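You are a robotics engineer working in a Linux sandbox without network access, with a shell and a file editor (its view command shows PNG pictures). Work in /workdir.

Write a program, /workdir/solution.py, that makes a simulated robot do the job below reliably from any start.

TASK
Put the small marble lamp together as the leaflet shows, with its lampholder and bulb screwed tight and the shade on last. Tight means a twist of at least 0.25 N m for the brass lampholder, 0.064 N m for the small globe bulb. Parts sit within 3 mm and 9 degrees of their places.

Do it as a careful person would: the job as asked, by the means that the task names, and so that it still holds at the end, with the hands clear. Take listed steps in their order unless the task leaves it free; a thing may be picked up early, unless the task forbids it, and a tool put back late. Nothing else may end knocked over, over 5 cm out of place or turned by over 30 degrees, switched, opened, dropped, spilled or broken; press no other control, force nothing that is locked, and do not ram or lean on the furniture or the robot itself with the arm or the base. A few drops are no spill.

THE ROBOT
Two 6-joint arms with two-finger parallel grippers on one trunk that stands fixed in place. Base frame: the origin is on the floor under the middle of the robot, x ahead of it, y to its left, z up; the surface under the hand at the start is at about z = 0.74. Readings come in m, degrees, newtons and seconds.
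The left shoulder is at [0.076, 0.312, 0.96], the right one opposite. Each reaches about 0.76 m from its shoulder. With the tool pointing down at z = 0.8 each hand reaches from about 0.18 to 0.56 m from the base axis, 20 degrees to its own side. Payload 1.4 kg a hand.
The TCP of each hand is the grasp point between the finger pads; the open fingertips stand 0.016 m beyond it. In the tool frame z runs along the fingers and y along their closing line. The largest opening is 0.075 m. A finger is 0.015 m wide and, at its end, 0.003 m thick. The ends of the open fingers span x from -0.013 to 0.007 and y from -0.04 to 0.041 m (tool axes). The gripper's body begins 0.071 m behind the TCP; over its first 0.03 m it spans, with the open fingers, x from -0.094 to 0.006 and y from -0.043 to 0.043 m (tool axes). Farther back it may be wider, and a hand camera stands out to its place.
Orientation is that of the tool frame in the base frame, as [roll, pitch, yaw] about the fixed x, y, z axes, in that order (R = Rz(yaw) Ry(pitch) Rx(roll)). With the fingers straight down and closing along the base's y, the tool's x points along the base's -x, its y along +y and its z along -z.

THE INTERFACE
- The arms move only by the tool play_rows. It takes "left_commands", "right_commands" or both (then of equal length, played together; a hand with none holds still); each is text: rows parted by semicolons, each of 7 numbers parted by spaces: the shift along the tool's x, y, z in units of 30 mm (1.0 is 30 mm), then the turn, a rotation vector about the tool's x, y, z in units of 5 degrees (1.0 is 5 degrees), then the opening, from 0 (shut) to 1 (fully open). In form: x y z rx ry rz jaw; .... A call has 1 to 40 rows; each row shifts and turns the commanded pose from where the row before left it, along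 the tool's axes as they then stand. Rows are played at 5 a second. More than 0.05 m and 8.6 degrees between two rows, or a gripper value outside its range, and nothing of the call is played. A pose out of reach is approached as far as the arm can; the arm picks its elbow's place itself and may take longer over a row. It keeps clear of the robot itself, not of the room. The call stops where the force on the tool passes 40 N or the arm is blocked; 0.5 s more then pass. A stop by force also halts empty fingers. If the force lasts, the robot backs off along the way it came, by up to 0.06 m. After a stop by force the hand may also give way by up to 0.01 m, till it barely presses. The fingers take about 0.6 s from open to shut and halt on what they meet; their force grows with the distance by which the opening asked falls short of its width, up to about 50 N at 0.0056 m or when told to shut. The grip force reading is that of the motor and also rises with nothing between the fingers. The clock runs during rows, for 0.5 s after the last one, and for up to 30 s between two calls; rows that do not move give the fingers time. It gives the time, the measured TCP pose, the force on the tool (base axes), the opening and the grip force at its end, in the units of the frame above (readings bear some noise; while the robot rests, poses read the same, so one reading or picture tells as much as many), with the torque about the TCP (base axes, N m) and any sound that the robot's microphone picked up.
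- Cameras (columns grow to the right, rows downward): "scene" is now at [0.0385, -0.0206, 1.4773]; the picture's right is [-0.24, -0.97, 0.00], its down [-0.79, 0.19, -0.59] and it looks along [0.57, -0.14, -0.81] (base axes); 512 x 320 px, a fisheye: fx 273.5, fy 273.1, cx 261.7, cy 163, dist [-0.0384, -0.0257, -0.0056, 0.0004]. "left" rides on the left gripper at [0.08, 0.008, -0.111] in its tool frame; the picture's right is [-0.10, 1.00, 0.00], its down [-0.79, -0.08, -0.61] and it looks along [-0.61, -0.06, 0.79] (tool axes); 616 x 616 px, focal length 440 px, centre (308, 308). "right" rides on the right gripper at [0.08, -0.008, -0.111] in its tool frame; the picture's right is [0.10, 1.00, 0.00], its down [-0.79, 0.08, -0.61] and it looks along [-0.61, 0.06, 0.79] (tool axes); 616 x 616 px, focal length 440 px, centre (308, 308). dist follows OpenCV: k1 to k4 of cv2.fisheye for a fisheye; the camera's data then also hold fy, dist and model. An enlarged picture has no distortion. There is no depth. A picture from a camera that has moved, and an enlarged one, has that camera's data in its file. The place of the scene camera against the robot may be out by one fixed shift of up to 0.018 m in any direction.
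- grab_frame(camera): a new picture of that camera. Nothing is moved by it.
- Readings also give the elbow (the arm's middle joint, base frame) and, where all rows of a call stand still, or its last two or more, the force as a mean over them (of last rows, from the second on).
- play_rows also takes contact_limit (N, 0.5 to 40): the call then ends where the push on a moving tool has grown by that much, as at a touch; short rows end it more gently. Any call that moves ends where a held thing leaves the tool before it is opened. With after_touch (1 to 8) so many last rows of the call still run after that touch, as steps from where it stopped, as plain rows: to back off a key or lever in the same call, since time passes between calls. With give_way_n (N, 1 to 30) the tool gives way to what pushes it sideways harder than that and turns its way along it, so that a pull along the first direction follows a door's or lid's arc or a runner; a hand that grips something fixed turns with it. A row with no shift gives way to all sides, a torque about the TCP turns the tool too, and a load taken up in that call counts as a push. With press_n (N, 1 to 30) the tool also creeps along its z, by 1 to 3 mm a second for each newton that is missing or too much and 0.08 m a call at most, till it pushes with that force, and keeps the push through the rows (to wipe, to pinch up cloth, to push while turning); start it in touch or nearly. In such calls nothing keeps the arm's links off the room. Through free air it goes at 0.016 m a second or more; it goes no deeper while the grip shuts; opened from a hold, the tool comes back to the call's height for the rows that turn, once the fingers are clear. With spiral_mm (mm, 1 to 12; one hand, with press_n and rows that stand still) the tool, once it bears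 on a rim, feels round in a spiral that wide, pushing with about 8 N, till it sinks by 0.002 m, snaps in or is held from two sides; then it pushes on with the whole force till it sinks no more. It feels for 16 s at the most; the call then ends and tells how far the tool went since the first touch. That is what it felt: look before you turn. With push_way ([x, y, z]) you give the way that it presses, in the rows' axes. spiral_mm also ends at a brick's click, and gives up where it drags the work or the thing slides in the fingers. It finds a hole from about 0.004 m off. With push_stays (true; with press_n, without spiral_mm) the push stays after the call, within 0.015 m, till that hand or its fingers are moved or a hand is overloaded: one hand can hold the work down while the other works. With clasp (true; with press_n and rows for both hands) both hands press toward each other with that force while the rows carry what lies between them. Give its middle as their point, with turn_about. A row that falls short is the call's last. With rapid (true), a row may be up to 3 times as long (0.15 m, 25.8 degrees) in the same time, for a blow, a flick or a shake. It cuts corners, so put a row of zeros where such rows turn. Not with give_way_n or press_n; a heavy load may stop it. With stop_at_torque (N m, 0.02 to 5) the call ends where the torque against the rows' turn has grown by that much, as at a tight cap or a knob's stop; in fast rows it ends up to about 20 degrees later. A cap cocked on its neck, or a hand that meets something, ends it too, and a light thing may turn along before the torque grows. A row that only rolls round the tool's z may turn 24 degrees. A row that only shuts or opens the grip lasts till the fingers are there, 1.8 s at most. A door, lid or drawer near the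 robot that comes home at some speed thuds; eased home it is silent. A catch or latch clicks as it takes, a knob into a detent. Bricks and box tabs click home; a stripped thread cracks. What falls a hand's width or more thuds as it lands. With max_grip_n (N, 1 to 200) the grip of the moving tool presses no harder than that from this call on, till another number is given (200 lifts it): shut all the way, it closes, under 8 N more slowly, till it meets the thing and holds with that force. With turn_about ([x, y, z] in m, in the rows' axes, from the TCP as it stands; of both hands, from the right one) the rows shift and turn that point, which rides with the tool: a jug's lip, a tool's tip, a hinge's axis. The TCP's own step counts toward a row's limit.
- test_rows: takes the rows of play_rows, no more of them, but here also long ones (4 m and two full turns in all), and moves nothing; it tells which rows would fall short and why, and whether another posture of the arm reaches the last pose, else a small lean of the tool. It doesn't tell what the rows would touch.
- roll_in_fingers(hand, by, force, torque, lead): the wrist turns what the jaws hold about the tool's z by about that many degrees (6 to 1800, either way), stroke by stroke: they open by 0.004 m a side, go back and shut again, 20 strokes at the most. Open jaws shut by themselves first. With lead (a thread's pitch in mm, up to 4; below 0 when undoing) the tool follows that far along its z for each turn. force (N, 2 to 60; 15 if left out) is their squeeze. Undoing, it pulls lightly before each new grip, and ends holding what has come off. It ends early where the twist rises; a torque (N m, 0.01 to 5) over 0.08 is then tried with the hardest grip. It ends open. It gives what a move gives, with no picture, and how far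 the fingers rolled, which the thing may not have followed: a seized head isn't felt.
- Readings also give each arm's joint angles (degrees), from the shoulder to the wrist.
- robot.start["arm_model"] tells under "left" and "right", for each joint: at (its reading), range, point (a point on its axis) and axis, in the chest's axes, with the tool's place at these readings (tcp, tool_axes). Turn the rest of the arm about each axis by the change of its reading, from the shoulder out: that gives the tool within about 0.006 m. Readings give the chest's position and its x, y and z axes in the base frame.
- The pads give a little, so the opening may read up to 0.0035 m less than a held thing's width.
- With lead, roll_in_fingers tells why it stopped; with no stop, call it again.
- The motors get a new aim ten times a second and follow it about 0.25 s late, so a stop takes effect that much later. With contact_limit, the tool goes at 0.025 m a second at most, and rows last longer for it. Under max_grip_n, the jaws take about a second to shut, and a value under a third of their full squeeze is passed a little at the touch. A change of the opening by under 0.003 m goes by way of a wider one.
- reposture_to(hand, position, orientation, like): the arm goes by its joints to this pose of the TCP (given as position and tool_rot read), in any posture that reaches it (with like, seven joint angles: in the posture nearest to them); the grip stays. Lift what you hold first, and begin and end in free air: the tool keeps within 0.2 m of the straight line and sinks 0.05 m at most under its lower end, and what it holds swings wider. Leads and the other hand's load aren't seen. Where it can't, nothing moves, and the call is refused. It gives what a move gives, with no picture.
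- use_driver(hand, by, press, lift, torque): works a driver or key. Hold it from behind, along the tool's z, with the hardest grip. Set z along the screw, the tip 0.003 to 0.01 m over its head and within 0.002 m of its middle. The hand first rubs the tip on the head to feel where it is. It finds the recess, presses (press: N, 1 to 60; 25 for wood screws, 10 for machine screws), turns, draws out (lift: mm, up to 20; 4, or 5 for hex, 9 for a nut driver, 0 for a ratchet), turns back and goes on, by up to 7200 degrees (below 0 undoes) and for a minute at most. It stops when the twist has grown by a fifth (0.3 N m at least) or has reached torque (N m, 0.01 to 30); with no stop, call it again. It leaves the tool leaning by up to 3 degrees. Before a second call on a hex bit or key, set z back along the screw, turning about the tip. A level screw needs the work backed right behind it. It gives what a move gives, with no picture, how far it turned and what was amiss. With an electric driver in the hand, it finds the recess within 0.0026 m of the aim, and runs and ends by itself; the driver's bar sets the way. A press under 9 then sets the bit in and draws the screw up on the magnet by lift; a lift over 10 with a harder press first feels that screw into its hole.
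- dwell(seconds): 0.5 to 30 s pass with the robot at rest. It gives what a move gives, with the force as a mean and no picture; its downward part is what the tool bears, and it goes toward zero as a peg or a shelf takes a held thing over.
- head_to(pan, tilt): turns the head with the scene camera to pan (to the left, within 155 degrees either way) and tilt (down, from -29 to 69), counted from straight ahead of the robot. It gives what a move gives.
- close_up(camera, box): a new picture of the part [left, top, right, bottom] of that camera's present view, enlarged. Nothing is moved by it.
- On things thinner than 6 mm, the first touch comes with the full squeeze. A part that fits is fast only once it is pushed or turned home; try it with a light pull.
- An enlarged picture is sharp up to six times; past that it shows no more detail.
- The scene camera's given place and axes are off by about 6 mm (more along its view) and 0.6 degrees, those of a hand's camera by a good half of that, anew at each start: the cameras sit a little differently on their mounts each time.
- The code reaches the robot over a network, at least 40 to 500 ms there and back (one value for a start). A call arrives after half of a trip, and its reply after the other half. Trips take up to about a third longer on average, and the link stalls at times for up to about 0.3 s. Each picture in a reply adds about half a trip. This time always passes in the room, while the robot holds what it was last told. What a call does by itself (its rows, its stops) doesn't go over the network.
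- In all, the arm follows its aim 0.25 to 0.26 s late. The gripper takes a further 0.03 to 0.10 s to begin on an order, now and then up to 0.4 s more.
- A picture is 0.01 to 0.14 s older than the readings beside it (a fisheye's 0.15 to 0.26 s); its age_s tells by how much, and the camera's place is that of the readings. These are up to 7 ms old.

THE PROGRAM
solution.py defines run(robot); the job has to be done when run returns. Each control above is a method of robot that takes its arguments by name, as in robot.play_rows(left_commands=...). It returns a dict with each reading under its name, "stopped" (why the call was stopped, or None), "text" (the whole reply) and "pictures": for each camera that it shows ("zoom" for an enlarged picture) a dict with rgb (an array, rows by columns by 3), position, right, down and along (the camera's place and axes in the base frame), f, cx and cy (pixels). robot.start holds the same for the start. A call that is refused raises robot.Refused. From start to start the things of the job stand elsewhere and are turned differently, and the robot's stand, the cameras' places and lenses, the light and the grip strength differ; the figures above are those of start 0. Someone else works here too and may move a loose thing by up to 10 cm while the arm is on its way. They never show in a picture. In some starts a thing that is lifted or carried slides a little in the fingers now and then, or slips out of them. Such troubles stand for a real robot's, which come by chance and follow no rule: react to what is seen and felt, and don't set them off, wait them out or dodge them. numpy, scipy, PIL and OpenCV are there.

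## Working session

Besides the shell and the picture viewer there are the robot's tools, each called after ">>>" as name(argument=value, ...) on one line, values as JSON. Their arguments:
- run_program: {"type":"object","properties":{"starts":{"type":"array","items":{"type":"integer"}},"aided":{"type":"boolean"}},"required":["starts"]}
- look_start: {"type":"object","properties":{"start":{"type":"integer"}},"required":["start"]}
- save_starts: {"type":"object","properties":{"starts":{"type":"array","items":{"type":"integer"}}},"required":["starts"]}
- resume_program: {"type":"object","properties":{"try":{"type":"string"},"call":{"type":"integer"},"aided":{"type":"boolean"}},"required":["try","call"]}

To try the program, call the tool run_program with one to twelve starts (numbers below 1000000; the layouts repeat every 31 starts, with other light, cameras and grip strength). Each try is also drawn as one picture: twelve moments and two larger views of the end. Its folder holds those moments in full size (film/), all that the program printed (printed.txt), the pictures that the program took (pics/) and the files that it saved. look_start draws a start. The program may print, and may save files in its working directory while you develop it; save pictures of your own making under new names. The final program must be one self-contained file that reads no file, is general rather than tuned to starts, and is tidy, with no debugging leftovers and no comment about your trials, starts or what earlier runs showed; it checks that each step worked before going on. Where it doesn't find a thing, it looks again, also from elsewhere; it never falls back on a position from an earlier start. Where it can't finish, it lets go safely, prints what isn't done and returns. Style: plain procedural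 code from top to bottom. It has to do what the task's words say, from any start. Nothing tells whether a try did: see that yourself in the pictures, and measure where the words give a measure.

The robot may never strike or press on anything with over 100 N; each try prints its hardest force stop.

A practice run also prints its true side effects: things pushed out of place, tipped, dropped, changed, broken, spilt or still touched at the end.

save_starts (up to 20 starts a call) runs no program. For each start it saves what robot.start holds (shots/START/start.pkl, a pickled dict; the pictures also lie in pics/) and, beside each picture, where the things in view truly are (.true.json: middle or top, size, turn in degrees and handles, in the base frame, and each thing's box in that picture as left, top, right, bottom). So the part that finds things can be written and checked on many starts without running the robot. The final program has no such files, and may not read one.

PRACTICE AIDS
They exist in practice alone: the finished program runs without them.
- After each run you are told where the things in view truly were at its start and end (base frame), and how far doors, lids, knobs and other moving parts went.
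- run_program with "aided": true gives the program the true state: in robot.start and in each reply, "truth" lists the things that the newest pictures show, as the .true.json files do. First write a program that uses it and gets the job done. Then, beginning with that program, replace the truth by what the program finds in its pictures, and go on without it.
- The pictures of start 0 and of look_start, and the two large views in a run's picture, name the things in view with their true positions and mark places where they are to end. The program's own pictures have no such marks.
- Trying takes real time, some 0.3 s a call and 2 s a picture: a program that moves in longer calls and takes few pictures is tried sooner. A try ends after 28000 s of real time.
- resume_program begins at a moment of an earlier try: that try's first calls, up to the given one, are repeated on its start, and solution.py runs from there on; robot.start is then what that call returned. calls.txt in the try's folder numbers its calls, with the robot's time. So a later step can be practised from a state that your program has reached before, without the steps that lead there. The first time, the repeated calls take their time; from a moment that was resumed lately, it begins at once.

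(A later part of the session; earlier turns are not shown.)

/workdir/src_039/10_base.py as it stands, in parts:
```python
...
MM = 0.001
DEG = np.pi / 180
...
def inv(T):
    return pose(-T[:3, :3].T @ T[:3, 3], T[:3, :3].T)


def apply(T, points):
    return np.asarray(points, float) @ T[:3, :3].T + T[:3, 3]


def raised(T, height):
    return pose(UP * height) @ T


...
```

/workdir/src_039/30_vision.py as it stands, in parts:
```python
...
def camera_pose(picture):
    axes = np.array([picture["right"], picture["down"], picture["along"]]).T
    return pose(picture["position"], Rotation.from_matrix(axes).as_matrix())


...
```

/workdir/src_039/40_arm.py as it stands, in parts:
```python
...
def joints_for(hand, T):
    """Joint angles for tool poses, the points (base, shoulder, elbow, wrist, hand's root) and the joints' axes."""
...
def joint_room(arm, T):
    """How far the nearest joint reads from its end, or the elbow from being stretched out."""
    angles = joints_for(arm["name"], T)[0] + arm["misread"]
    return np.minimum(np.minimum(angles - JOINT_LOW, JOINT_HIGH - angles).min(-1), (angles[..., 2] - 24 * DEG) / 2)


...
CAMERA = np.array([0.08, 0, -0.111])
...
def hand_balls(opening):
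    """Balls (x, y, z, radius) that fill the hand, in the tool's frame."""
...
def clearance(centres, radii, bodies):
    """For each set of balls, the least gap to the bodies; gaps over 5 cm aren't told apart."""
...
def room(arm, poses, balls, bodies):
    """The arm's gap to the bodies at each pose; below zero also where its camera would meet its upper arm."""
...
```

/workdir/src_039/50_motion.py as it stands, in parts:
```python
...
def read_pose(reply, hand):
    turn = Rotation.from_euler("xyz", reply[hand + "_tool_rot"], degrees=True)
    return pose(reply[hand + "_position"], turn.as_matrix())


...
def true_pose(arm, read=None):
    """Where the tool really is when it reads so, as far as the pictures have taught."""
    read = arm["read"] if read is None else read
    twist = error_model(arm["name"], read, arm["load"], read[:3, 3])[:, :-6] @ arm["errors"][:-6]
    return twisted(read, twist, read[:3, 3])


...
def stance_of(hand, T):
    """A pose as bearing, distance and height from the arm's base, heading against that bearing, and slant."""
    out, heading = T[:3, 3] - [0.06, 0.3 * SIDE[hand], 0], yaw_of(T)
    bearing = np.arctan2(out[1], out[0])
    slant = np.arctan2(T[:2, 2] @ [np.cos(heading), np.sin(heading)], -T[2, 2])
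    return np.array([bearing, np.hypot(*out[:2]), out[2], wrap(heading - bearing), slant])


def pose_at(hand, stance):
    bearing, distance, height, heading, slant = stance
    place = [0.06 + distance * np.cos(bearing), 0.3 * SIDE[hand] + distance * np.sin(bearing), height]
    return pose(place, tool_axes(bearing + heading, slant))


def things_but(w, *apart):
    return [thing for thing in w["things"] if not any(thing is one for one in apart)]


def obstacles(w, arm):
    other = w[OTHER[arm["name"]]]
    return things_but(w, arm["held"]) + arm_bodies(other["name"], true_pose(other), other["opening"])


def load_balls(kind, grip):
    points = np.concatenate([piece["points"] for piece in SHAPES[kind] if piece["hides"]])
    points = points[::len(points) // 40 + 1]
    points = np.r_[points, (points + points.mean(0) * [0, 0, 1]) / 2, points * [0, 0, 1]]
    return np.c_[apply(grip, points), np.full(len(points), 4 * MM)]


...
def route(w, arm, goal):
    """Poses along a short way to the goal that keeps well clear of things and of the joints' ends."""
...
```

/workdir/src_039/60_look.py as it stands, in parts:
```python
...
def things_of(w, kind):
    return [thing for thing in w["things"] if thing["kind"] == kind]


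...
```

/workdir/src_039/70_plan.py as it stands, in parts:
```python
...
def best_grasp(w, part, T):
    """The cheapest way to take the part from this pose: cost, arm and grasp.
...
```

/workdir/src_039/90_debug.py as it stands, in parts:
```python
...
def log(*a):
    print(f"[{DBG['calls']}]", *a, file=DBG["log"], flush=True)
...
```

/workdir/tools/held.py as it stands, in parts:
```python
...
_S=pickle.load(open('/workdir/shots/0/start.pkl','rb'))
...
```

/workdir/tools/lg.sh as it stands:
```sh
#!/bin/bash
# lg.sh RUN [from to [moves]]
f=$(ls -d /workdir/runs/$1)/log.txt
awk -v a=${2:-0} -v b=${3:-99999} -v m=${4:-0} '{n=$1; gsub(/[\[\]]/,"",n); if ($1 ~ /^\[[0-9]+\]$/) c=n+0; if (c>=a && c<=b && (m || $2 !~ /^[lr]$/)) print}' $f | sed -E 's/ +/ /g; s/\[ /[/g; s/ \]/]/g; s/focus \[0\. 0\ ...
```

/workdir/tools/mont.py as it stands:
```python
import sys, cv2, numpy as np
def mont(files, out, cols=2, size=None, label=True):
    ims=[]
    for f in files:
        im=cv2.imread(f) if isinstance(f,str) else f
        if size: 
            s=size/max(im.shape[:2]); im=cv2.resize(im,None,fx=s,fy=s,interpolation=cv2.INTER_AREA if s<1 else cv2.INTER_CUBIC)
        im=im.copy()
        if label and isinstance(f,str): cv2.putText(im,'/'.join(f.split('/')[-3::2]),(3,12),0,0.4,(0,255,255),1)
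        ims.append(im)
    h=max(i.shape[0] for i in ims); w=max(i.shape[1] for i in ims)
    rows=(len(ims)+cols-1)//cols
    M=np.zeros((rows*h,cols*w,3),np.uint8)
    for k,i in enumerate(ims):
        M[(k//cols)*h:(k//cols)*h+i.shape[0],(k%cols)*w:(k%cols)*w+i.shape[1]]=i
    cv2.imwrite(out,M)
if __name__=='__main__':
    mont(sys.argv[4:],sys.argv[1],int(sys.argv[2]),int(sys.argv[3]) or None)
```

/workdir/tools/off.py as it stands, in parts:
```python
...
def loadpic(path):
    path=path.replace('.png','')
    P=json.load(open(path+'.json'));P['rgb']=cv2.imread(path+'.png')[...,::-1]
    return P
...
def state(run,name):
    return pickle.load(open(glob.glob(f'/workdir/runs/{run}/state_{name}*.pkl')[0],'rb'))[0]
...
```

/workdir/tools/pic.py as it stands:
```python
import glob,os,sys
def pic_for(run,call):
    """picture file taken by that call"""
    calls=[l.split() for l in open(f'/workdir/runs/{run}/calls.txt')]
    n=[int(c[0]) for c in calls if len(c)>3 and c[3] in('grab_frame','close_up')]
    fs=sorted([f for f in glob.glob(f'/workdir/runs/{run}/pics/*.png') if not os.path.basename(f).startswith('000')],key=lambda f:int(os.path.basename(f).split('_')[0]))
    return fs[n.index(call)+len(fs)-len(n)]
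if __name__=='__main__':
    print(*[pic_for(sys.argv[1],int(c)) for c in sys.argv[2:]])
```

View /workdir/runs/039_start45/film.png

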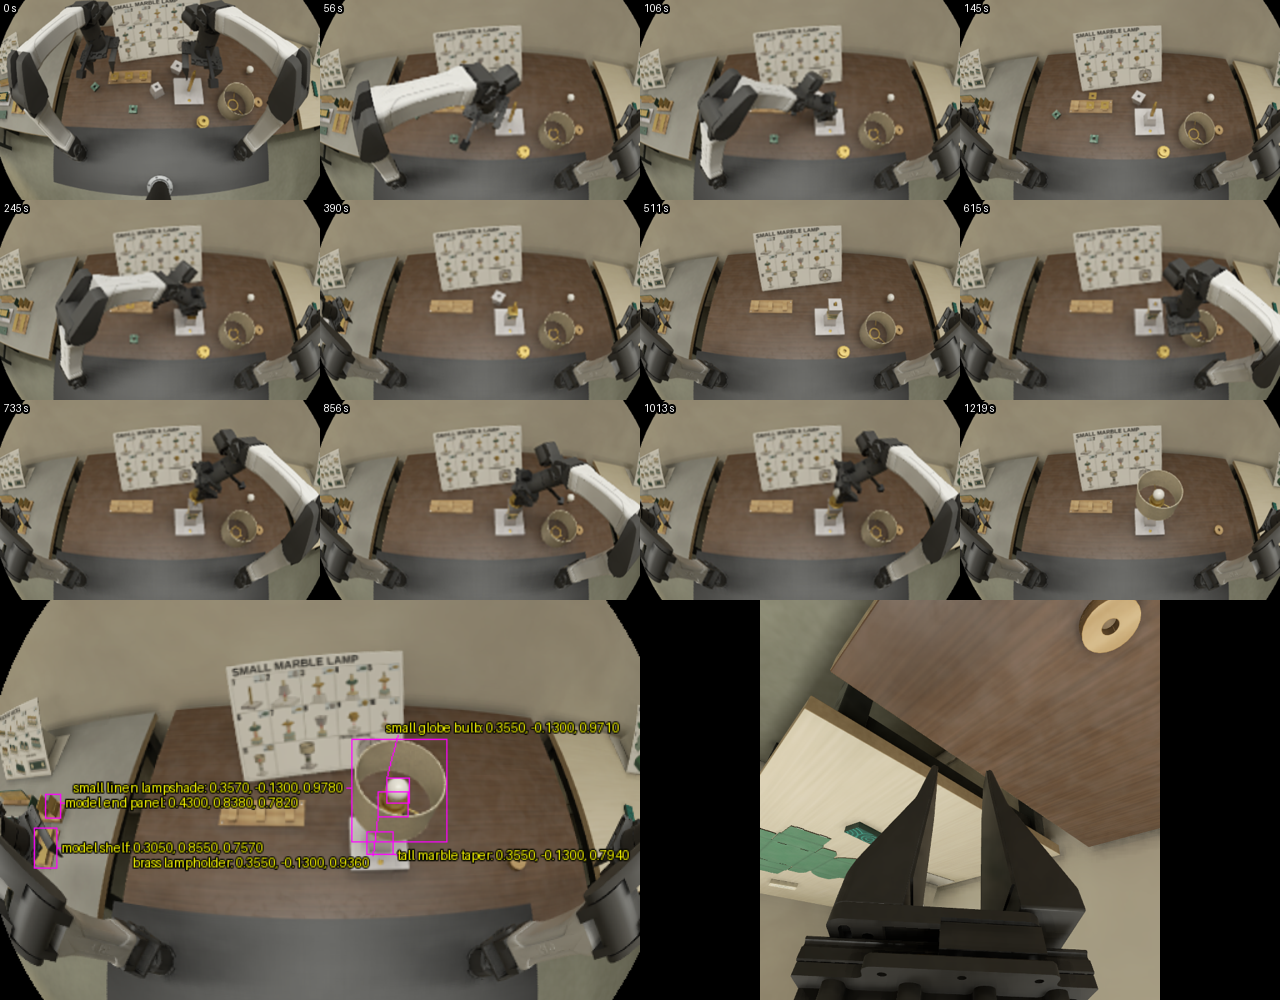

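```bash
cd /workdir; tools/lg.sh 039_start45 350 470 1 | grep -v "stops so far" | grep -vE "^\[[0-9]+\] (leaflet|tray|ring|bulb|foot)" | cut -c1-210; ls runs/039_start45/state*; python3 tools/mont.py v/a.png 3 520 runs/039_start45/o039[0-5]_look.jpg runs/039_start45/o041[0-5]_look.jpg runs/039_start45/o04[35]*_look.jpg runs/039_start45/film/*07*
```

```text
[350] r t430 n4 true [338.8 -125.2 961.8] yaw 90.5 lag [-3.9 1.2 -4.3 -0.3 -0.1 0.5] F [-0.8 2.3 -2.8] T [-0.12 -0.31 -0.2] Tz 0.01 o 72.4 g 0.0 
[352] look right flared True [flared 0.94/160 0.81/68] tool [0.5 -0.6 -0.9 -0. -0. -0.1] focus [-0.1 0.1 -0.5 0.2] TRUE yaw 90.0 tilt 0 z [0.867 0.917] diff [-11.6 7.2 -0.5]
[352] ==== step 7 holder
[352] TROUBLE the right arm has no free way [assemble fit_part take travel route]
[353] r t440 n39 true [168.1 -559.2 980.3] yaw -49.4 lag [-1.9 0.6 -0.5 -0.5 -0.4 0.5] F [-1.5 -0.2 -0.7] T [-0.1 -0.32 0.17] Tz 0.02 o 64.4 g 0.0 
[362] spokes -17.4 -> -17.4 TRUE yaw -107.0 tilt 0 z [0.74 0.83] diff [-10.4 4.8 -0.]
[362] survey [0.4 0.2 -5.9 -0.5 -0.4 -0.]
[362] shade [279.6 -337.2 740.] yaw -17.4 lean 0.0 0.51 TRUE yaw -107.0 tilt 0 z [0.74 0.83] diff [-10.4 4.8 -0.]
[362] holder [198.6 -176.8 740.] yaw -0.2 lean 0.0 0.85 TRUE yaw 132.0 tilt 0 z [0.74 0.778] diff [-11.4 6.2 0.]
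[362] ==== step 7 holder
[362] TROUBLE the right arm has no free way [assemble fit_part take travel route]
[371] spokes -17.4 -> -17.4 TRUE yaw -107.0 tilt 0 z [0.74 0.83] diff [-10.4 4.8 -0.]
[371] survey [0.4 0.2 -5.9 -0.5 -0.4 -0.]
[371] shade [279.6 -337.2 740.] yaw -17.4 lean 0.0 0.51 TRUE yaw -107.0 tilt 0 z [0.74 0.83] diff [-10.4 4.8 -0.]
[371] holder [198.6 -176.8 740.] yaw -0.2 lean 0.0 0.85 TRUE yaw 132.0 tilt 0 z [0.74 0.778] diff [-11.4 6.2 0.]
[371] ==== step 7 holder
[371] TROUBLE the right arm has no free way [assemble fit_part take travel route]
[380] spokes -17.4 -> -17.4 TRUE yaw -107.0 tilt 0 z [0.74 0.83] diff [-10.4 4.8 -0.]
[380] survey [0.4 0.2 -5.9 -0.5 -0.4 -0.]
[380] shade [279.6 -337.2 740.] yaw -17.4 lean 0.0 0.51 TRUE yaw -107.0 tilt 0 z [0.74 0.83] diff [-10.4 4.8 -0.]
[380] holder [198.6 -176.8 740.] yaw -0.2 lean 0.0 0.85 TRUE yaw 132.0 tilt 0 z [0.74 0.778] diff [-11.4 6.2 0.]
[381] l t455 n34 true [251.7 219.6 968.6] yaw -94.3 lag [1.7 -0.4 -1.4 0. 0.3 0.7] F [1. 0.3 -0.9] T [-0.03 0.18 0.11] Tz 0.01 o 75.1 g 0.1 
[383] l t460 n17 true [499. 220.6 971.1] yaw -68.8 lag [0. 0.3 0.9 -4.3 -16.5 0.] F [-0.1 -0.1 0.4] T [0.06 0.03 0.03] Tz 0.0 o 75.1 g 0.0 
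[385] l t467 n32 true [361.6 249.1 967.8] yaw 70.0 lag [1.6 -0.9 -2.2 0.3 0.2 0.] F [0.4 -0.9 -1.1] T [0.15 0.07 0.02] Tz 0.01 o 75.1 g 0.0 
[387] l t474 n30 true [170.1 559.9 979.3] yaw 50.5 lag [0.1 -0. -0.7 0.1 0.1 0.5] F [0.6 -0.2 -0.6] T [0.09 0.11 0.12] Tz 0.03 o 75.1 g 0.0 
[388] r t482 n34 true [247.8 -219. 968.5] yaw 95.0 lag [-2.2 1. -1.6 -0.1 -0.2 -0.] F [-1.3 1.5 -0.8] T [-0.27 -0.3 -0.05] Tz -0.01 o 75.3 g 0.0 
[389] ==== step 7 holder
[390] r t490 n33 true [201.1 -183. 839.2] yaw -15.4 lag [-1.9 -2.8 14.4 -2.4 0.2 -0.5] F [2.1 -0.2 7.6] T [-0.6 -0.39 0.01] Tz 0.08 o 63.9 g 0.1 
[391] ** MOVED small linen lampshade [0.291 -0.339 0.79] -106.0 4
[391] look right holder True [holder 0.64/155] tool [1.5 -0.6 -0.4 -0. -0.3 0.1] focus [-0.4 0.8 -0. -0.1] TRUE yaw 132.0 tilt 0 z [0.74 0.778] diff [-14.1 6.1 0.]
[393] look right holder True [holder 0.66/154] tool [-0. 0. 0.1 -0. -0. 0.] focus [0.1 -0. -0. -0.1] TRUE yaw 132.0 tilt 0 z [0.74 0.778] diff [-14.1 6. -0.]
[394] r t497 n2 true [201. -181.9 836.5] yaw -15.2 lag [-1.8 -3.1 41.2 -5.8 2.2 -0.5] F [8. 0.3 21.7] T [-1.57 -0.72 0.4] Tz 0.51 o 63.6 g 0.1 
[395] r t498 n2 true [197.2 -184.7 842.9] yaw -15.4 lag [-0. 0. 0. 0. 0. 0.] F [-0. -0. 0.] T [-0. 0. 0.] Tz -0.02 o 64.0 g 0.1 
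[395] TROUBLE the right arm stopped: stopped in row 2 right hand: the force on the tool passed its limit at 44 N the readings are from after the stop; the commanded pose is now the measured one [assemble fit_pa
[397] r t508 n41 true [170.7 -560.3 958.9] yaw -49.9 lag [1.2 0.2 -21.3 1.7 -1.2 0.1] F [-0.7 -3.8 -13.5] T [-0. -0.81 0.14] Tz 0.01 o 64.0 g 0.1 
[398] r t509 n4 true [172.8 -561.2 959.1] yaw -50.0 lag [3.3 -0.6 -21.1 2.2 -1. 0.1] F [0.3 -3.8 -13.1] T [0.12 -0.59 0.09] Tz 0.01 o 64.0 g 0.0 
[399] r t510 n4 true [170.8 -561.1 959.5] yaw -50.1 lag [1.2 -0.7 -20.6 1.8 -0.9 -0.1] F [-0.4 -3.8 -12.9] T [0.04 -0.68 0.1] Tz -0.04 o 64.0 g 0.0 
[400] ** MOVED small linen lampshade [0.292 -0.347 0.785] -106.0 0
[408] spokes 0.0 -> -16.5 TRUE yaw -106.0 tilt 0 z [0.74 0.83] diff [-10. 4.4 0.]
[408] survey [0.4 0.2 -5.9 -0.5 -0.4 -0.]
[408] shade [282. -342.6 740.] yaw -16.5 lean 0.0 0.54 TRUE yaw -106.0 tilt 0 z [0.74 0.83] diff [-10. 4.4 0.]
[408] holder [198.6 -176.8 740.] yaw -0.0 lean 0.0 0.86 TRUE yaw 132.0 tilt 0 z [0.74 0.778] diff [-11.4 6.2 0.]
[408] ==== step 7 holder
[410] r t525 n42 true [206.3 -182.3 838.1] yaw -15.5 lag [1. -3.2 13.3 -2.3 -0.5 -0.5] F [3. -0.8 7.9] T [-0.55 -0.37 -0.01] Tz 0.12 o 64.0 g 0.1 
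[411] ** MOVED small linen lampshade [0.293 -0.344 0.79] -106.0 4
[411] look right holder True [holder 0.61/156] tool [2.4 -0.2 -0.2 -0. -0.4 -0.2] focus [-0.1 0.3 0. -0.1] TRUE yaw 132.0 tilt 0 z [0.74 0.778] diff [-11.4 6.5 0.]
[413] look right holder True [holder 0.63/156] tool [-0.1 0. 0.1 -0. -0. -0.] focus [-0.1 -0. -0. -0.1] TRUE yaw 132.0 tilt 0 z [0.74 0.778] diff [-11.5 6.5 -0.]
[414] r t532 n2 true [205.8 -181.9 834.5] yaw -15.3 lag [2.7 -4. 38.2 -5.9 0.7 -0.6] F [9.2 -0.5 21.7] T [-1.52 -0.7 0.32] Tz 0.46 o 63.7 g 0.1 
[415] r t533 n2 true [201.6 -186.4 841.3] yaw -15.1 lag [-0. 0. -0. 0. 0. 0.] F [-0. -0. 0.] T [-0. 0. 0.] Tz 0.02 o 64.1 g 0.0 
[415] TROUBLE the right arm stopped: stopped in row 2 right hand: the force on the tool passed its limit at 46 N the readings are from after the stop; the commanded pose is now the measured one [assemble fit_pa
[417] r t544 n44 true [171.5 -562.1 954.9] yaw -49.4 lag [2.9 -1.1 -25.5 2.3 -1.1 0.5] F [-0.2 -4.7 -15.9] T [0.11 -0.77 0.18] Tz 0.01 o 64.1 g 0.0 
[418] r t545 n4 true [172.1 -560.6 956.] yaw -49.6 lag [3.4 0.5 -24.3 2.5 -1.1 0.4] F [0.3 -4.1 -15.1] T [0.11 -0.67 0.12] Tz -0.02 o 64.1 g 0.0 
[419] r t546 n4 true [170.4 -561. 955.5] yaw -49.6 lag [1.6 -0.1 -24.8 2.1 -1. 0.3] F [-0.4 -4.4 -15.6] T [0.04 -0.78 0.16] Tz 0.02 o 64.1 g 0.0 
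[428] spokes -16.5 -> -13.5 TRUE yaw -104.0 tilt 0 z [0.74 0.83] diff [-12. 4.4 0.]
[428] survey [0.4 0.2 -5.9 -0.5 -0.4 -0.]
[428] shade [282. -342.6 740.] yaw -13.5 lean 0.0 0.54 TRUE yaw -104.0 tilt 0 z [0.74 0.83] diff [-12. 4.4 0.]
[428] holder [198.5 -176.5 740.] yaw -0.2 lean 0.0 0.86 TRUE yaw 132.0 tilt 0 z [0.74 0.778] diff [-11.5 6.5 -0.]
[428] ==== step 7 holder
[430] r t559 n42 true [210.3 -181.4 839.3] yaw -16.1 lag [5.3 -2.7 14.4 -1.9 -0.1 -0.9] F [5.7 -1.8 9.8] T [-0.46 -0.11 -0.] Tz 0.11 o 64.1 g 0.0 
[431] look right holder True [holder 0.67/154] tool [1.2 -0.4 -0. -0.1 -0.2 -0.2] focus [-0.1 0.1 0. -0.1] TRUE yaw 132.0 tilt 0 z [0.74 0.778] diff [-11.6 6.6 -0.]
[433] look right holder True [holder 0.69/154] tool [-0. 0.1 0.1 -0. -0. -0.] focus [-0.1 -0. -0. -0.1] TRUE yaw 132.0 tilt 0 z [0.74 0.778] diff [-11.6 6.5 -0.]
[434] r t566 n3 true [207.7 -182.3 833.4] yaw -15.4 lag [8.5 -4. 38.2 -5.6 0.2 -0.9] F [12. -1.6 24.1] T [-1.46 -0.54 0.26] Tz 0.38 o 63.8 g 0.0 
[435] r t567 n2 true [202.9 -189.7 838.9] yaw -15.4 lag [0. -0. -0. 0. 0. 0.] F [-0. -0. 0.] T [-0. 0. 0.] Tz 0.0 o 64.2 g 0.0 
[435] TROUBLE the right arm stopped: stopped in row 2 right hand: the force on the tool passed its limit at 46 N the readings are from after the stop; the commanded pose is now the measured one [assemble fit_pa
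[437] r t577 n41 true [171.2 -561.8 955.] yaw -49.5 lag [2.2 -0.6 -25.4 2.6 -1.3 0.4] F [-0.9 -4.8 -15.6] T [0.22 -0.92 0.22] Tz 0.01 o 64.2 g 0.0 
[438] r t578 n4 true [173.4 -561.3 954.] yaw -49.6 lag [4.6 0.2 -26.3 3. -1.5 0.3] F [0.2 -4.6 -16.2] T [0.21 -0.8 0.14] Tz -0.02 o 64.2 g 0.1 
[439] r t579 n4 true [171. -561.1 954.9] yaw -50.0 lag [2. -0. -25.4 2.3 -1.2 -0.1] F [-0.3 -4.5 -16.] T [0.06 -0.83 0.09] Tz 0.01 o 64.2 g 0.0 
[440] ** MOVED small linen lampshade [0.298 -0.356 0.785] -101.0 0
[448] spokes 0.0 -> -11.5 TRUE yaw -101.0 tilt 0 z [0.74 0.83] diff [-9.8 4.3 0.]
[448] survey [0.4 0.2 -5.9 -0.5 -0.4 -0.]
[448] holder [198.4 -176.5 740.] yaw -0.3 lean 0.0 0.86 TRUE yaw 132.0 tilt 0 z [0.74 0.778] diff [-11.6 6.5 -0.]
[448] shade [288.2 -351.7 740.] yaw -11.5 lean 0.0 0.54 TRUE yaw -101.0 tilt 0 z [0.74 0.83] diff [-9.8 4.3 0.]
[449] l t589 n34 true [252.5 220.4 968.] yaw -94.5 lag [2.5 0.4 -2. 0. 0.1 0.5] F [1.3 1.1 -1.8] T [-0.14 0.16 0.08] Tz 0.01 o 75.1 g 0.1 
[451] l t594 n17 true [500.1 222.9 969.3] yaw -68.6 lag [1.6 2.6 -0.7 -4.4 -16.4 0.2] F [0.4 0.9 -0.3] T [-0.12 0.07 -0.04] Tz 0.0 o 75.1 g 0.1 
[453] l t601 n32 true [363.5 251.3 967.3] yaw 70.3 lag [3.5 1.3 -2.8 0.2 0.5 0.3] F [0.9 0.4 -0.8] T [-0.07 0.23 -0.01] Tz -0.02 o 75.1 g 0.0 
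[455] l t608 n30 true [170. 560.5 978.3] yaw 50.8 lag [-0. 0.5 -1.7 -0. 0.5 0.8] F [1. -0. -1.1] T [0.08 0.2 0.19] Tz 0.01 o 75.1 g 0.0 
[456] r t615 n34 true [251. -219.7 969.] yaw 94.8 lag [1. 0.3 -1.1 0.1 0.1 -0.2] F [0.6 -0.4 -0.9] T [0.08 0.09 -0.03] Tz -0.02 o 74.9 g 0.0 
[457] ==== step 7 holder
[458] r t624 n33 true [200. -178.9 826.8] yaw -29.5 lag [-0.2 0.2 0.4 -0.1 -0.1 0.5] F [-0.2 0.7 0.2] T [-0.13 -0.03 0.09] Tz 0.05 o 64.1 g 0.0 
[459] look right holder True [holder 0.91/206] tool [-0.1 0.6 0. 0.1 0. 0.3] focus [1.5 0.8 0. -0.2] TRUE yaw 132.0 tilt 0 z [0.74 0.778] diff [-11.1 6.4 0.]
[461] look right holder True [holder 0.92/206] tool [0.1 -0.1 -0. 0. 0. 0.] focus [0.1 0. 0. -0.1] TRUE yaw 132.0 tilt 0 z [0.74 0.778] diff [-11. 6.5 0.1]
[462] r t625 n2 true [202.3 -178.5 811.8] yaw -30.6 lag [0.2 0.1 0.8 -0.2 -0.1 0.3] F [-0. 0.4 0.7] T [-0.13 -0.02 0.06] Tz 0.04 o 64.1 g 0.1 
[463] r t626 n1 true [201.4 -178.3 800.1] yaw -30.6 lag [-0.4 0.1 1.1 -0.2 -0. 0.1] F [-0.3 0.6 0.7] T [-0.16 -0.07 0.01] Tz 0.05 o 64.1 g 0.1 
[464] r t627 n1 true [201.6 -178.3 787.8] yaw -30.5 lag [-0.5 0.1 0.8 0. -0.2 0.] F [-0.3 0.2 0.5] T [-0.06 -0.09 -0.01] Tz 0.01 o 64.1 g 0.0 
[465] look right holder True [holder 0.97/241] tool [-0.4 -0.2 -0.8 -0.1 0.2 0.1] focus [0.2 -0.1 0. 0.] TRUE yaw 132.0 tilt 0 z [0.74 0.778] diff [-10.8 6.4 0.1]
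[466] r t628 n1 true [200.9 -178. 784.8] yaw -30.3 lag [-1.8 0.4 1.1 0.1 0. 0.1] F [-0.6 0.5 0.3] T [-0.05 -0.12 -0.01] Tz 0.01 o 64.1 g 0.0 
[467] r t628 n1 true [201.6 -178.5 783.9] yaw -30.4 lag [-2.2 0.1 0.5 0.2 0.3 -0.] F [-0.5 0.1 -0.1] T [0.05 -0.05 -0.01] Tz 0.0 o 64.1 g 0.1 
[468] r t630 n2 true [201.9 -178.8 783.5] yaw -30.5 lag [-1.9 -0.2 0.1 -0.1 0.3 -0.1] F [-0.4 0.3 -0.4] T [-0.03 -0.03 -0.01] Tz -0.01 o 39.8 g 33.1 {max_grip_n: 35}
[469] r t631 n3 true [200.5 -178.6 823.] yaw -30.4 lag [-1.5 0.3 -0.5 0.2 0.3 0.1] F [-0.4 0.2 -0.8] T [0.05 -0. 0.] Tz -0.01 o 39.8 g 32.7 
[469] TROUBLE the right arm has no free way [assemble fit_part put_down travel route]
runs/039_start45/state_102_1.pkl
runs/039_start45/state_147_2.pkl
runs/039_start45/state_187_3.pkl
runs/039_start45/state_231_4.pkl
runs/039_start45/state_272_5.pkl
runs/039_start45/state_27_0.pkl
runs/039_start45/state_316_6.pkl
runs/039_start45/state_352_7.pkl
runs/039_start45/state_352_noway_right.pkl
runs/039_start45/state_352_trouble.pkl
runs/039_start45/state_362_7.pkl
runs/039_start45/state_362_noway_right.pkl
runs/039_start45/state_362_trouble.pkl
runs/039_start45/state_371_7.pkl
runs/039_start45/state_371_noway_right.pkl
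runs/039_start45/state_371_trouble.pkl
runs/039_start45/state_389_7.pkl
runs/039_start45/state_395_trouble.pkl
runs/039_start45/state_408_7.pkl
runs/039_start45/state_415_trouble.pkl
runs/039_start45/state_428_7.pkl
runs/039_start45/state_435_trouble.pkl
runs/039_start45/state_457_7.pkl
runs/039_start45/state_469_noway_right.pkl
runs/039_start45/state_469_trouble.pkl
runs/039_start45/state_497_7.pkl
runs/039_start45/state_682_8.pkl
runs/039_start45/state_687_trouble.pkl
runs/039_start45/state_697_8.pkl
runs/039_start45/state_75_1.pkl
runs/039_start45/state_844_9.pkl
runs/039_start45/state_89_trouble.pkl
```

View /workdir/v/a.png

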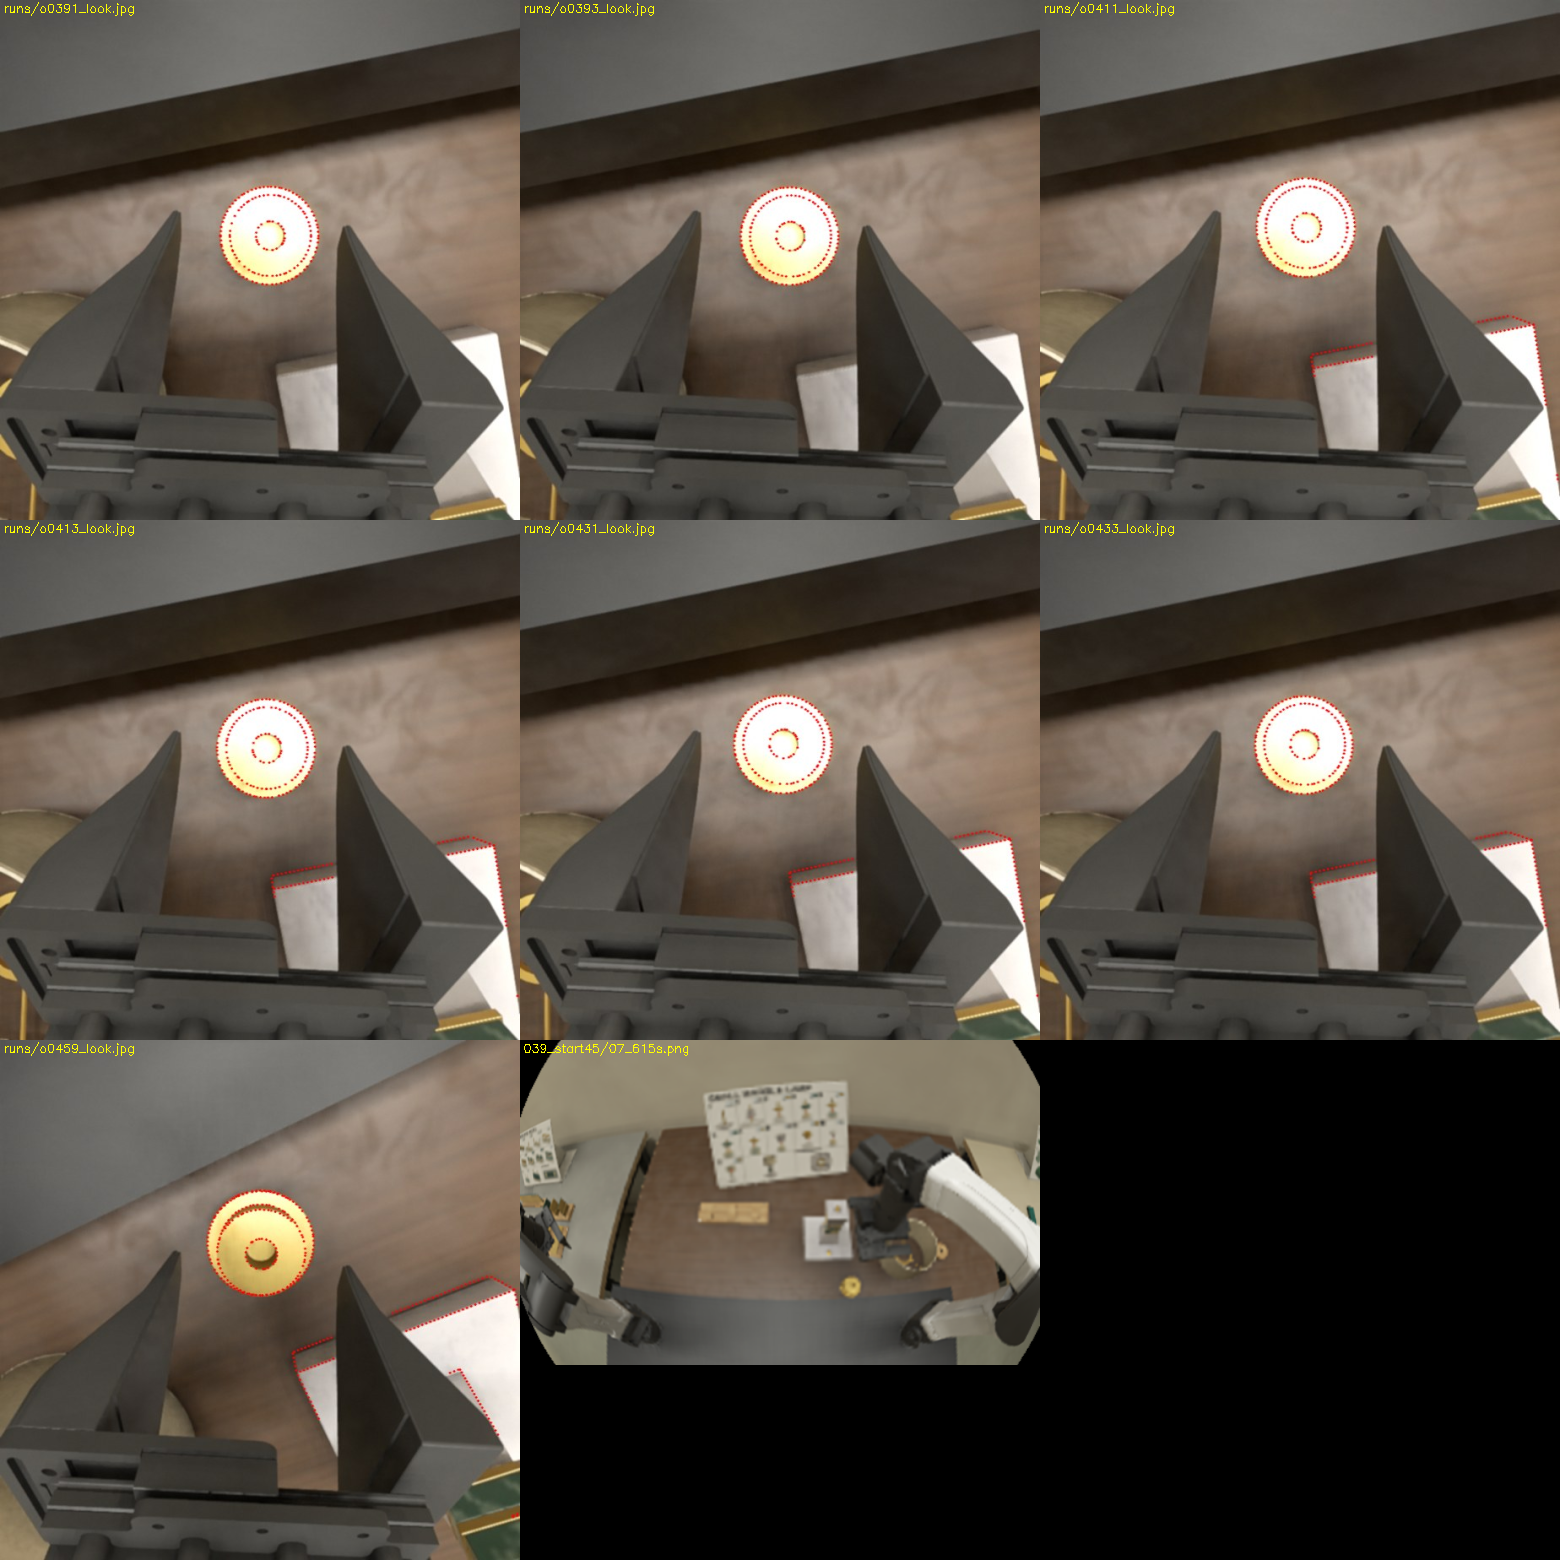

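```bash
cd /workdir/tools; sed -n '391,397p' ../runs/039_start45/calls.txt | cut -c1-300; cat > t34.py <<'EOF'
exec(open('held.py').read())
run='039_start45'
w=state(run,'389_7'); arm=w['right']; part=things_of(w,'holder')[0]
cost,a,g=best_grasp(w,part,part['T']); print(cost,a['name'],stance_of('right',part['T']@g)/[DEG,MM,MM,DEG,DEG])
mount=inv(read_pose(_S,'right'))@camera_pose(_S['pictures']['right'])
for c in (391,459,465):
    arm['read']=camera_pose(loadpic(pic_for(run,c)))@inv(mount); T=true_pose(arm)
    print(c,stance_of('right',T)/[DEG,MM,MM,DEG,DEG]); ang,pts,ax=joints_for('right',T); print(ang/DEG); print(pts)
    B=hand_balls(0.064); cen=apply(T,B[:,:3]); sh=things_of(w if c<400 else state(run,'457_7'),'shade')
    gs=np.array([clearance(cen[k][None,None],B[k,3:],sh)[0] for k in range(len(B))])
    for k in np.argsort(gs)[:4]: print(B[k]/MM,cen[k],gs[k])
    print('room',room(arm,[T],B,things_but(w,part)), 'camera',apply(T,CAMERA))
    rim=np.array([sh[0]['T'][:3,3]+[0.075*np.cos(a),0.075*np.sin(a),0.09] for a in np.arange(60,170,15)*DEG]); print((apply(inv(T),rim)/MM).round())
EOF
python3 t34.py
```

```text
391 490.4 s grab_frame
392 490.7 s close_up
393 496.1 s grab_frame
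394 497.2 s play_rows
395 498.2 s play_rows
396 507.0 s play_rows
397 507.7 s play_rows
33.191623387527315 right [ 40.1    187.0028 783.0843 -55.1    -35.    ]
391 [ 39.589  183.4585 839.1977 -54.83   -34.6356]
[ 17.9911  27.8024 121.2118  62.0224  16.3345  29.4471]
[[ 0.06   -0.3     0.96  ]
 [ 0.079  -0.2938  0.96  ]
 [ 0.1961 -0.2558  1.1935]
 [ 0.365  -0.2009  1.0144]
 [ 0.3287 -0.2127  0.951 ]
 [ 0.3287 -0.2127  0.951 ]]
[-70. -44. -50.  12.] [ 0.2728 -0.2481  0.8425] 0.003113205767218307
[-48.6667 -44.     -50.      12.    ] [ 0.256  -0.2429  0.8546] 0.013616839911553474
[-78. -36. -80.  18.] [ 0.298  -0.2457  0.8623] 0.015290901313372171
[-78. -12. -80.  18.] [ 0.3043 -0.2226  0.8612] 0.021620421167898488
room [0.0031] camera [ 0.2003 -0.1766  0.9759]
[[-118.  -55.  -67.]
 [-102.  -53.  -56.]
 [ -86.  -55.  -45.]
 [ -71.  -63.  -35.]
 [ -59.  -75.  -25.]
 [ -49.  -90.  -18.]
 [ -44. -108.  -13.]
 [ -42. -128.  -11.]]
459 [ 41.2192 184.132  827.259  -70.3805 -15.1947]
[ 20.4822   8.0962 138.7532  43.2896  11.3791  48.6605]
[[ 0.06   -0.3     0.96  ]
 [ 0.0787 -0.293   0.96  ]
 [ 0.1136 -0.28    1.2214]
 [ 0.2861 -0.2155  1.0491]
 [ 0.2739 -0.2201  0.9762]
 [ 0.2739 -0.2201  0.9762]]
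[-70. -44. -50.  12.] [ 0.2476 -0.2563  0.8573] 0.016334108597154878
[-48.6667 -44.     -50.      12.    ] [ 0.2296 -0.2462  0.8629] 0.02310599176109997
[-78. -12. -80.  18.] [ 0.2768 -0.2358  0.8841] 0.037064081401939605
[-78. -36. -80.  18.] [ 0.2651 -0.2568  0.8842] 0.03715738437232051
room [0.0045] camera [ 0.1567 -0.1548  0.9553]
[[-157.  -32.  -45.]
 [-139.  -35.  -40.]
 [-121.  -42.  -36.]
 [-106.  -54.  -31.]
 [ -94.  -69.  -28.]
 [ -87.  -87.  -26.]
 [ -84. -106.  -25.]
 [ -86. -126.  -26.]]
465 [ 41.035  185.2292 788.3036 -71.6004 -15.2962]
[ 19.9616  15.8356 141.8888  32.1502  11.7403  49.5114]
[[ 0.06   -0.3     0.96  ]
 [ 0.0788 -0.2932  0.96  ]
 [ 0.1465 -0.2686  1.214 ]
 [ 0.286  -0.2179  1.01  ]
 [ 0.2741 -0.2223  0.9371]
 [ 0.2741 -0.2223  0.9371]]
[-78. -36. -80.  18.] [ 0.2644 -0.2584  0.8449] 0.002461281931196352
[-70. -44. -50.  12.] [ 0.2468 -0.2573  0.8181] 0.009438705288846116
[ -44.    0. -110.   40.] [ 0.2613 -0.2147  0.8828] 0.01379822416323629
[-78. -12. -80.  18.] [ 0.2766 -0.2377  0.8449] 0.01391244163762008
room [-0.0021] camera [ 0.1585 -0.154   0.9165]
[[-147.  -29.  -83.]
 [-128.  -32.  -78.]
 [-111.  -40.  -73.]
 [ -96.  -52.  -69.]
 [ -84.  -67.  -66.]
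 [ -77.  -86.  -64.]
 [ -75. -105.  -64.]
 [ -78. -124.  -64.]]
```

```bash
cd /workdir/tools; cat t15.py; ls ../shots; cat > t35.py <<'EOF'
import re,glob,numpy as np
# felt force right after long travels (free air)
F=[]
for f in glob.glob('/workdir/runs/03[89]_*/log.txt'):
    for l in open(f):
        m=re.match(r'\[(\d+)\] +([lr]) t\d+ n(\d+) true.*lag \[(.*?)\] F \[(.*?)\]',l)
        if m and int(m[3])>14: F.append((np.linalg.norm(np.array(m[5].split(),float)),np.linalg.norm(np.array(m[4].split(),float)[:3]),f.split('/')[-2],m[1],m[5]))
F.sort(); print(len(F),np.percentile([f[0] for f in F],[50,90,97])); 
for f in F[-16:]: print(f)
EOF
python3 t35.py
```

```text
exec(open('t14.py').read())
w=state('033_start14','341'); p=things_of(w,'holder')[0]; w['tried']=[]
for k in range(3):
    c,arm,g=best_grasp(w,p,p['T']); print(c,arm['name'],stance_of(arm['name'],p['T']@g)/[DEG,1,1,DEG,DEG]); w['tried']+=[(arm['name'],p['T']@g)]*5
rng=np.random.default_rng(0); n=0; bad=[]
for d in sorted(glob.glob('../runs/031_start*')):
    w=state(os.path.basename(d),'*_0'); w['tried']=[]; out=[]
    for step,kind in enumerate(ORDER):
        w['done']=step
        if not things_of(w,kind): continue
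        c,p=min(((best_grasp(w,p,p['T'])[0],p) for p in things_of(w,kind)),key=lambda e:e[0]); out.append(f'{c:.1f}')
        for k in range(12*(kind!='band')):
            T=upright(p['T'][:3,3]+np.r_[rng.uniform(.04,.1)*unit(rng.normal(size=2)),0],rng.uniform(0,6))
            if T[0,3]<0.18+width_of(p)/2 or clearance(T[None,None,:3,3]+UP*.004,np.array([width_of(p)*.6]),things_but(w,p))[0]<0.01: continue
            c=best_grasp(w,p,T)[0]; n+=1
            if c>25: bad.append((d[-2:],kind,T[:2,3].round(2),round(yaw_of(T)/DEG)%90,round(c,0)))
        w['things']=things_but(w,p); w['lamp']['shape']=w['lamp']['shape']+lifted(p['shape'],SEAT[step])
    print(d[-2:],*out)
print(n,*bad,sep='\n')
0
1
10
11
12
13
14
15
2
3
4
5
6
7
8
9
568 [0.76811457 1.63798597 2.42819632]
(np.float64(2.4779023386727737), np.float64(3.2264531609803355), '039_start45', '449', ' 1.3  1.1 -1.8')
(np.float64(2.5079872407968904), np.float64(5.431390245600108), '038_start46', '766', ' 0.7  1.6 -1.8')
(np.float64(2.545584412271571), np.float64(3.521363372331802), '039_start33', '126', '-0.6  0.6  2.4')
(np.float64(2.5495097567963922), np.float64(2.2671568097509267), '039_start45', '76', '-1.5  0.5  2. ')
(np.float64(2.596150997149434), np.float64(3.4899856733230297), '039_start45', '273', ' 1.9  1.2 -1.3')
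(np.float64(2.6115129714401193), np.float64(1.8814887722226779), '038_start35', '71', '-1.5 -0.4  2.1')
(np.float64(2.643860813280457), np.float64(3.5341194094144583), '039_start45', '91', ' 0.7 -1.1  2.3')
(np.float64(2.7367864366808017), np.float64(2.8231188426986207), '038_start31', '126', ' 1.1 -2.2 -1.2')
(np.float64(2.872281323269014), np.float64(4.536518488885502), '039_start45', '122', '-1.   2.3 -1.4')
(np.float64(3.5791060336346563), np.float64(3.024896692450835), '039_start46', '622', '-1.6 -0.8  3.1')
(np.float64(7.887331614684398), np.float64(14.792227688891217), '039_start45', '390', ' 2.1 -0.2  7.6')
(np.float64(8.488227141164403), np.float64(13.716048993788263), '039_start45', '410', ' 3.  -0.8  7.9')
(np.float64(11.479111463872107), np.float64(15.580115532305914), '039_start45', '430', ' 5.7 -1.8  9.8')
(np.float64(14.042079618062276), np.float64(21.334713497021703), '039_start45', '397', ' -0.7  -3.8 -13.5')
(np.float64(16.346559270990333), np.float64(25.502156771536008), '039_start45', '437', ' -0.9  -4.8 -15.6')
(np.float64(16.581314785022325), np.float64(25.68793491116014), '039_start45', '417', ' -0.2  -4.7 -15.9')
```

```bash
cd /workdir/tools; cat > t36.py <<'EOF'
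exec(open('off.py').read())
import time
for f in sorted(glob.glob('/workdir/runs/03[789]_*/state_*noway*.pkl')):
    w=pickle.load(open(f,'rb'))[0]; arm=w[f.split('_')[-1][:-4]]; goal=w['goal']; hand=arm['name']; arm.setdefault('misread',np.zeros(6))
    U=[DEG,MM,MM,DEG,DEG]
    balls = hand_balls(max(arm["opening"], arm["jaw"]))
    if arm["held"]: balls = np.r_[balls, load_balls(arm["held"]["kind"], arm["grip"])]
    ps=[true_pose(arm),goal,pose_at(hand,stance_of(hand,goal))]
    print(f[14:],(stance_of(hand,ps[0])/U).round(),(stance_of(hand,goal)/U).round(),'gaps',room(arm,ps,balls,obstacles(w,arm)),'joints',(joint_room(arm,np.array(ps))/DEG).round(1))
    for T in ps[:2]:
        up=np.array([raised(T,h) for h in np.arange(0,0.12,0.015)])
        print('    up: gap',(room(arm,up,balls,obstacles(w,arm))/MM).round(),'joint',(joint_room(arm,up)/DEG).round())
    t=time.time()
    try: print('    route',len(route(w,arm,goal)),round(time.time()-t,1))
    except RuntimeError as e: print('   ',e,round(time.time()-t,1))
EOF
python3 t36.py
```

```text
038_start45/state_334_noway_right.pkl [ 41. 189. 822. -57. -35.] [ 60. 434. 813. -91. -35.] gaps [-0.0031  0.05    0.05  ] joints [31.3 23.7 23.8]
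    up: gap [-3. -3. -3. -3. -3. -3. -3.  1.] joint [31. 28. 25. 22. 19. 15. 12.  9.]
    up: gap [50. 50. 50. 50. 50. 50. 50. 50.] joint [24. 23. 23. 20. 18. 15. 12.  9.]
    the right arm has no free way 1.3
039_start45/state_352_noway_right.pkl [ 32. 329. 961.  58.  40.] [ 40. 189. 825. -55. -35.] gaps [0.0282 0.0022 0.0022] joints [36.1 30.1 30.1]
    up: gap [28. 30. 50. 50. 50. 50. 50. 50.] joint [36. 33. 29. 26. 22. 19. 15. 12.]
    up: gap [2. 2. 2. 0. 5. 5. 4. 4.] joint [30. 27. 24. 21. 17. 14. 11.  8.]
    the right arm has no free way 0.7
039_start45/state_362_noway_right.pkl [-67. 281. 980.  18.  21.] [ 40. 189. 825. -55. -35.] gaps [0.05   0.0033 0.0033] joints [32.4 30.1 30.1]
    up: gap [50. 50. 50. 50. 50. 50. 50. 50.] joint [32. 29. 26. 22. 19. 15. 12.  8.]
    up: gap [3. 4. 2. 0. 5. 5. 4. 5.] joint [30. 27. 24. 21. 17. 14. 11.  8.]
    the right arm has no free way 0.8
039_start45/state_371_noway_right.pkl [-67. 281. 980.  18.  21.] [ 40. 189. 825. -55. -35.] gaps [0.05   0.0033 0.0033] joints [32.4 30.1 30.1]
    up: gap [50. 50. 50. 50. 50. 50. 50. 50.] joint [32. 29. 26. 22. 19. 15. 12.  8.]
    up: gap [3. 4. 2. 0. 5. 5. 4. 5.] joint [30. 27. 24. 21. 17. 14. 11.  8.]
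    the right arm has no free way 0.8
039_start45/state_469_noway_right.pkl [ 41. 186. 823. -71. -16.] [ 61. 434. 813. -91. -15.] gaps [-0.0024  0.05    0.05  ] joints [37.9 27.1 27.3]
    up: gap [-2. -2. -2. -2. -2. -2. -2.  2.] joint [38. 39. 38. 35. 31. 27. 23. 19.]
    up: gap [50. 50. 50. 50. 50. 50. 50. 50.] joint [27. 26. 26. 25. 22. 19. 16. 13.]
    the right arm has no free way 1.7
039_start46/state_403_noway_right.pkl [ 41. 185. 823. -72. -36.] [  67.  540.  812. -112.  -35.] gaps [-0.006  0.05   0.05 ] joints [31.9 13.4 13.6]
    up: gap [-6. -6. -6. -6. -6. -6. -6.  0.] joint [32. 29. 25. 22. 18. 15. 11.  8.]
    up: gap [50. 50. 50. 50. 50. 50. 50. 50.] joint [13. 13. 12. 12. 11.  9.  8.  6.]
    the right arm has no free way 0.9
```

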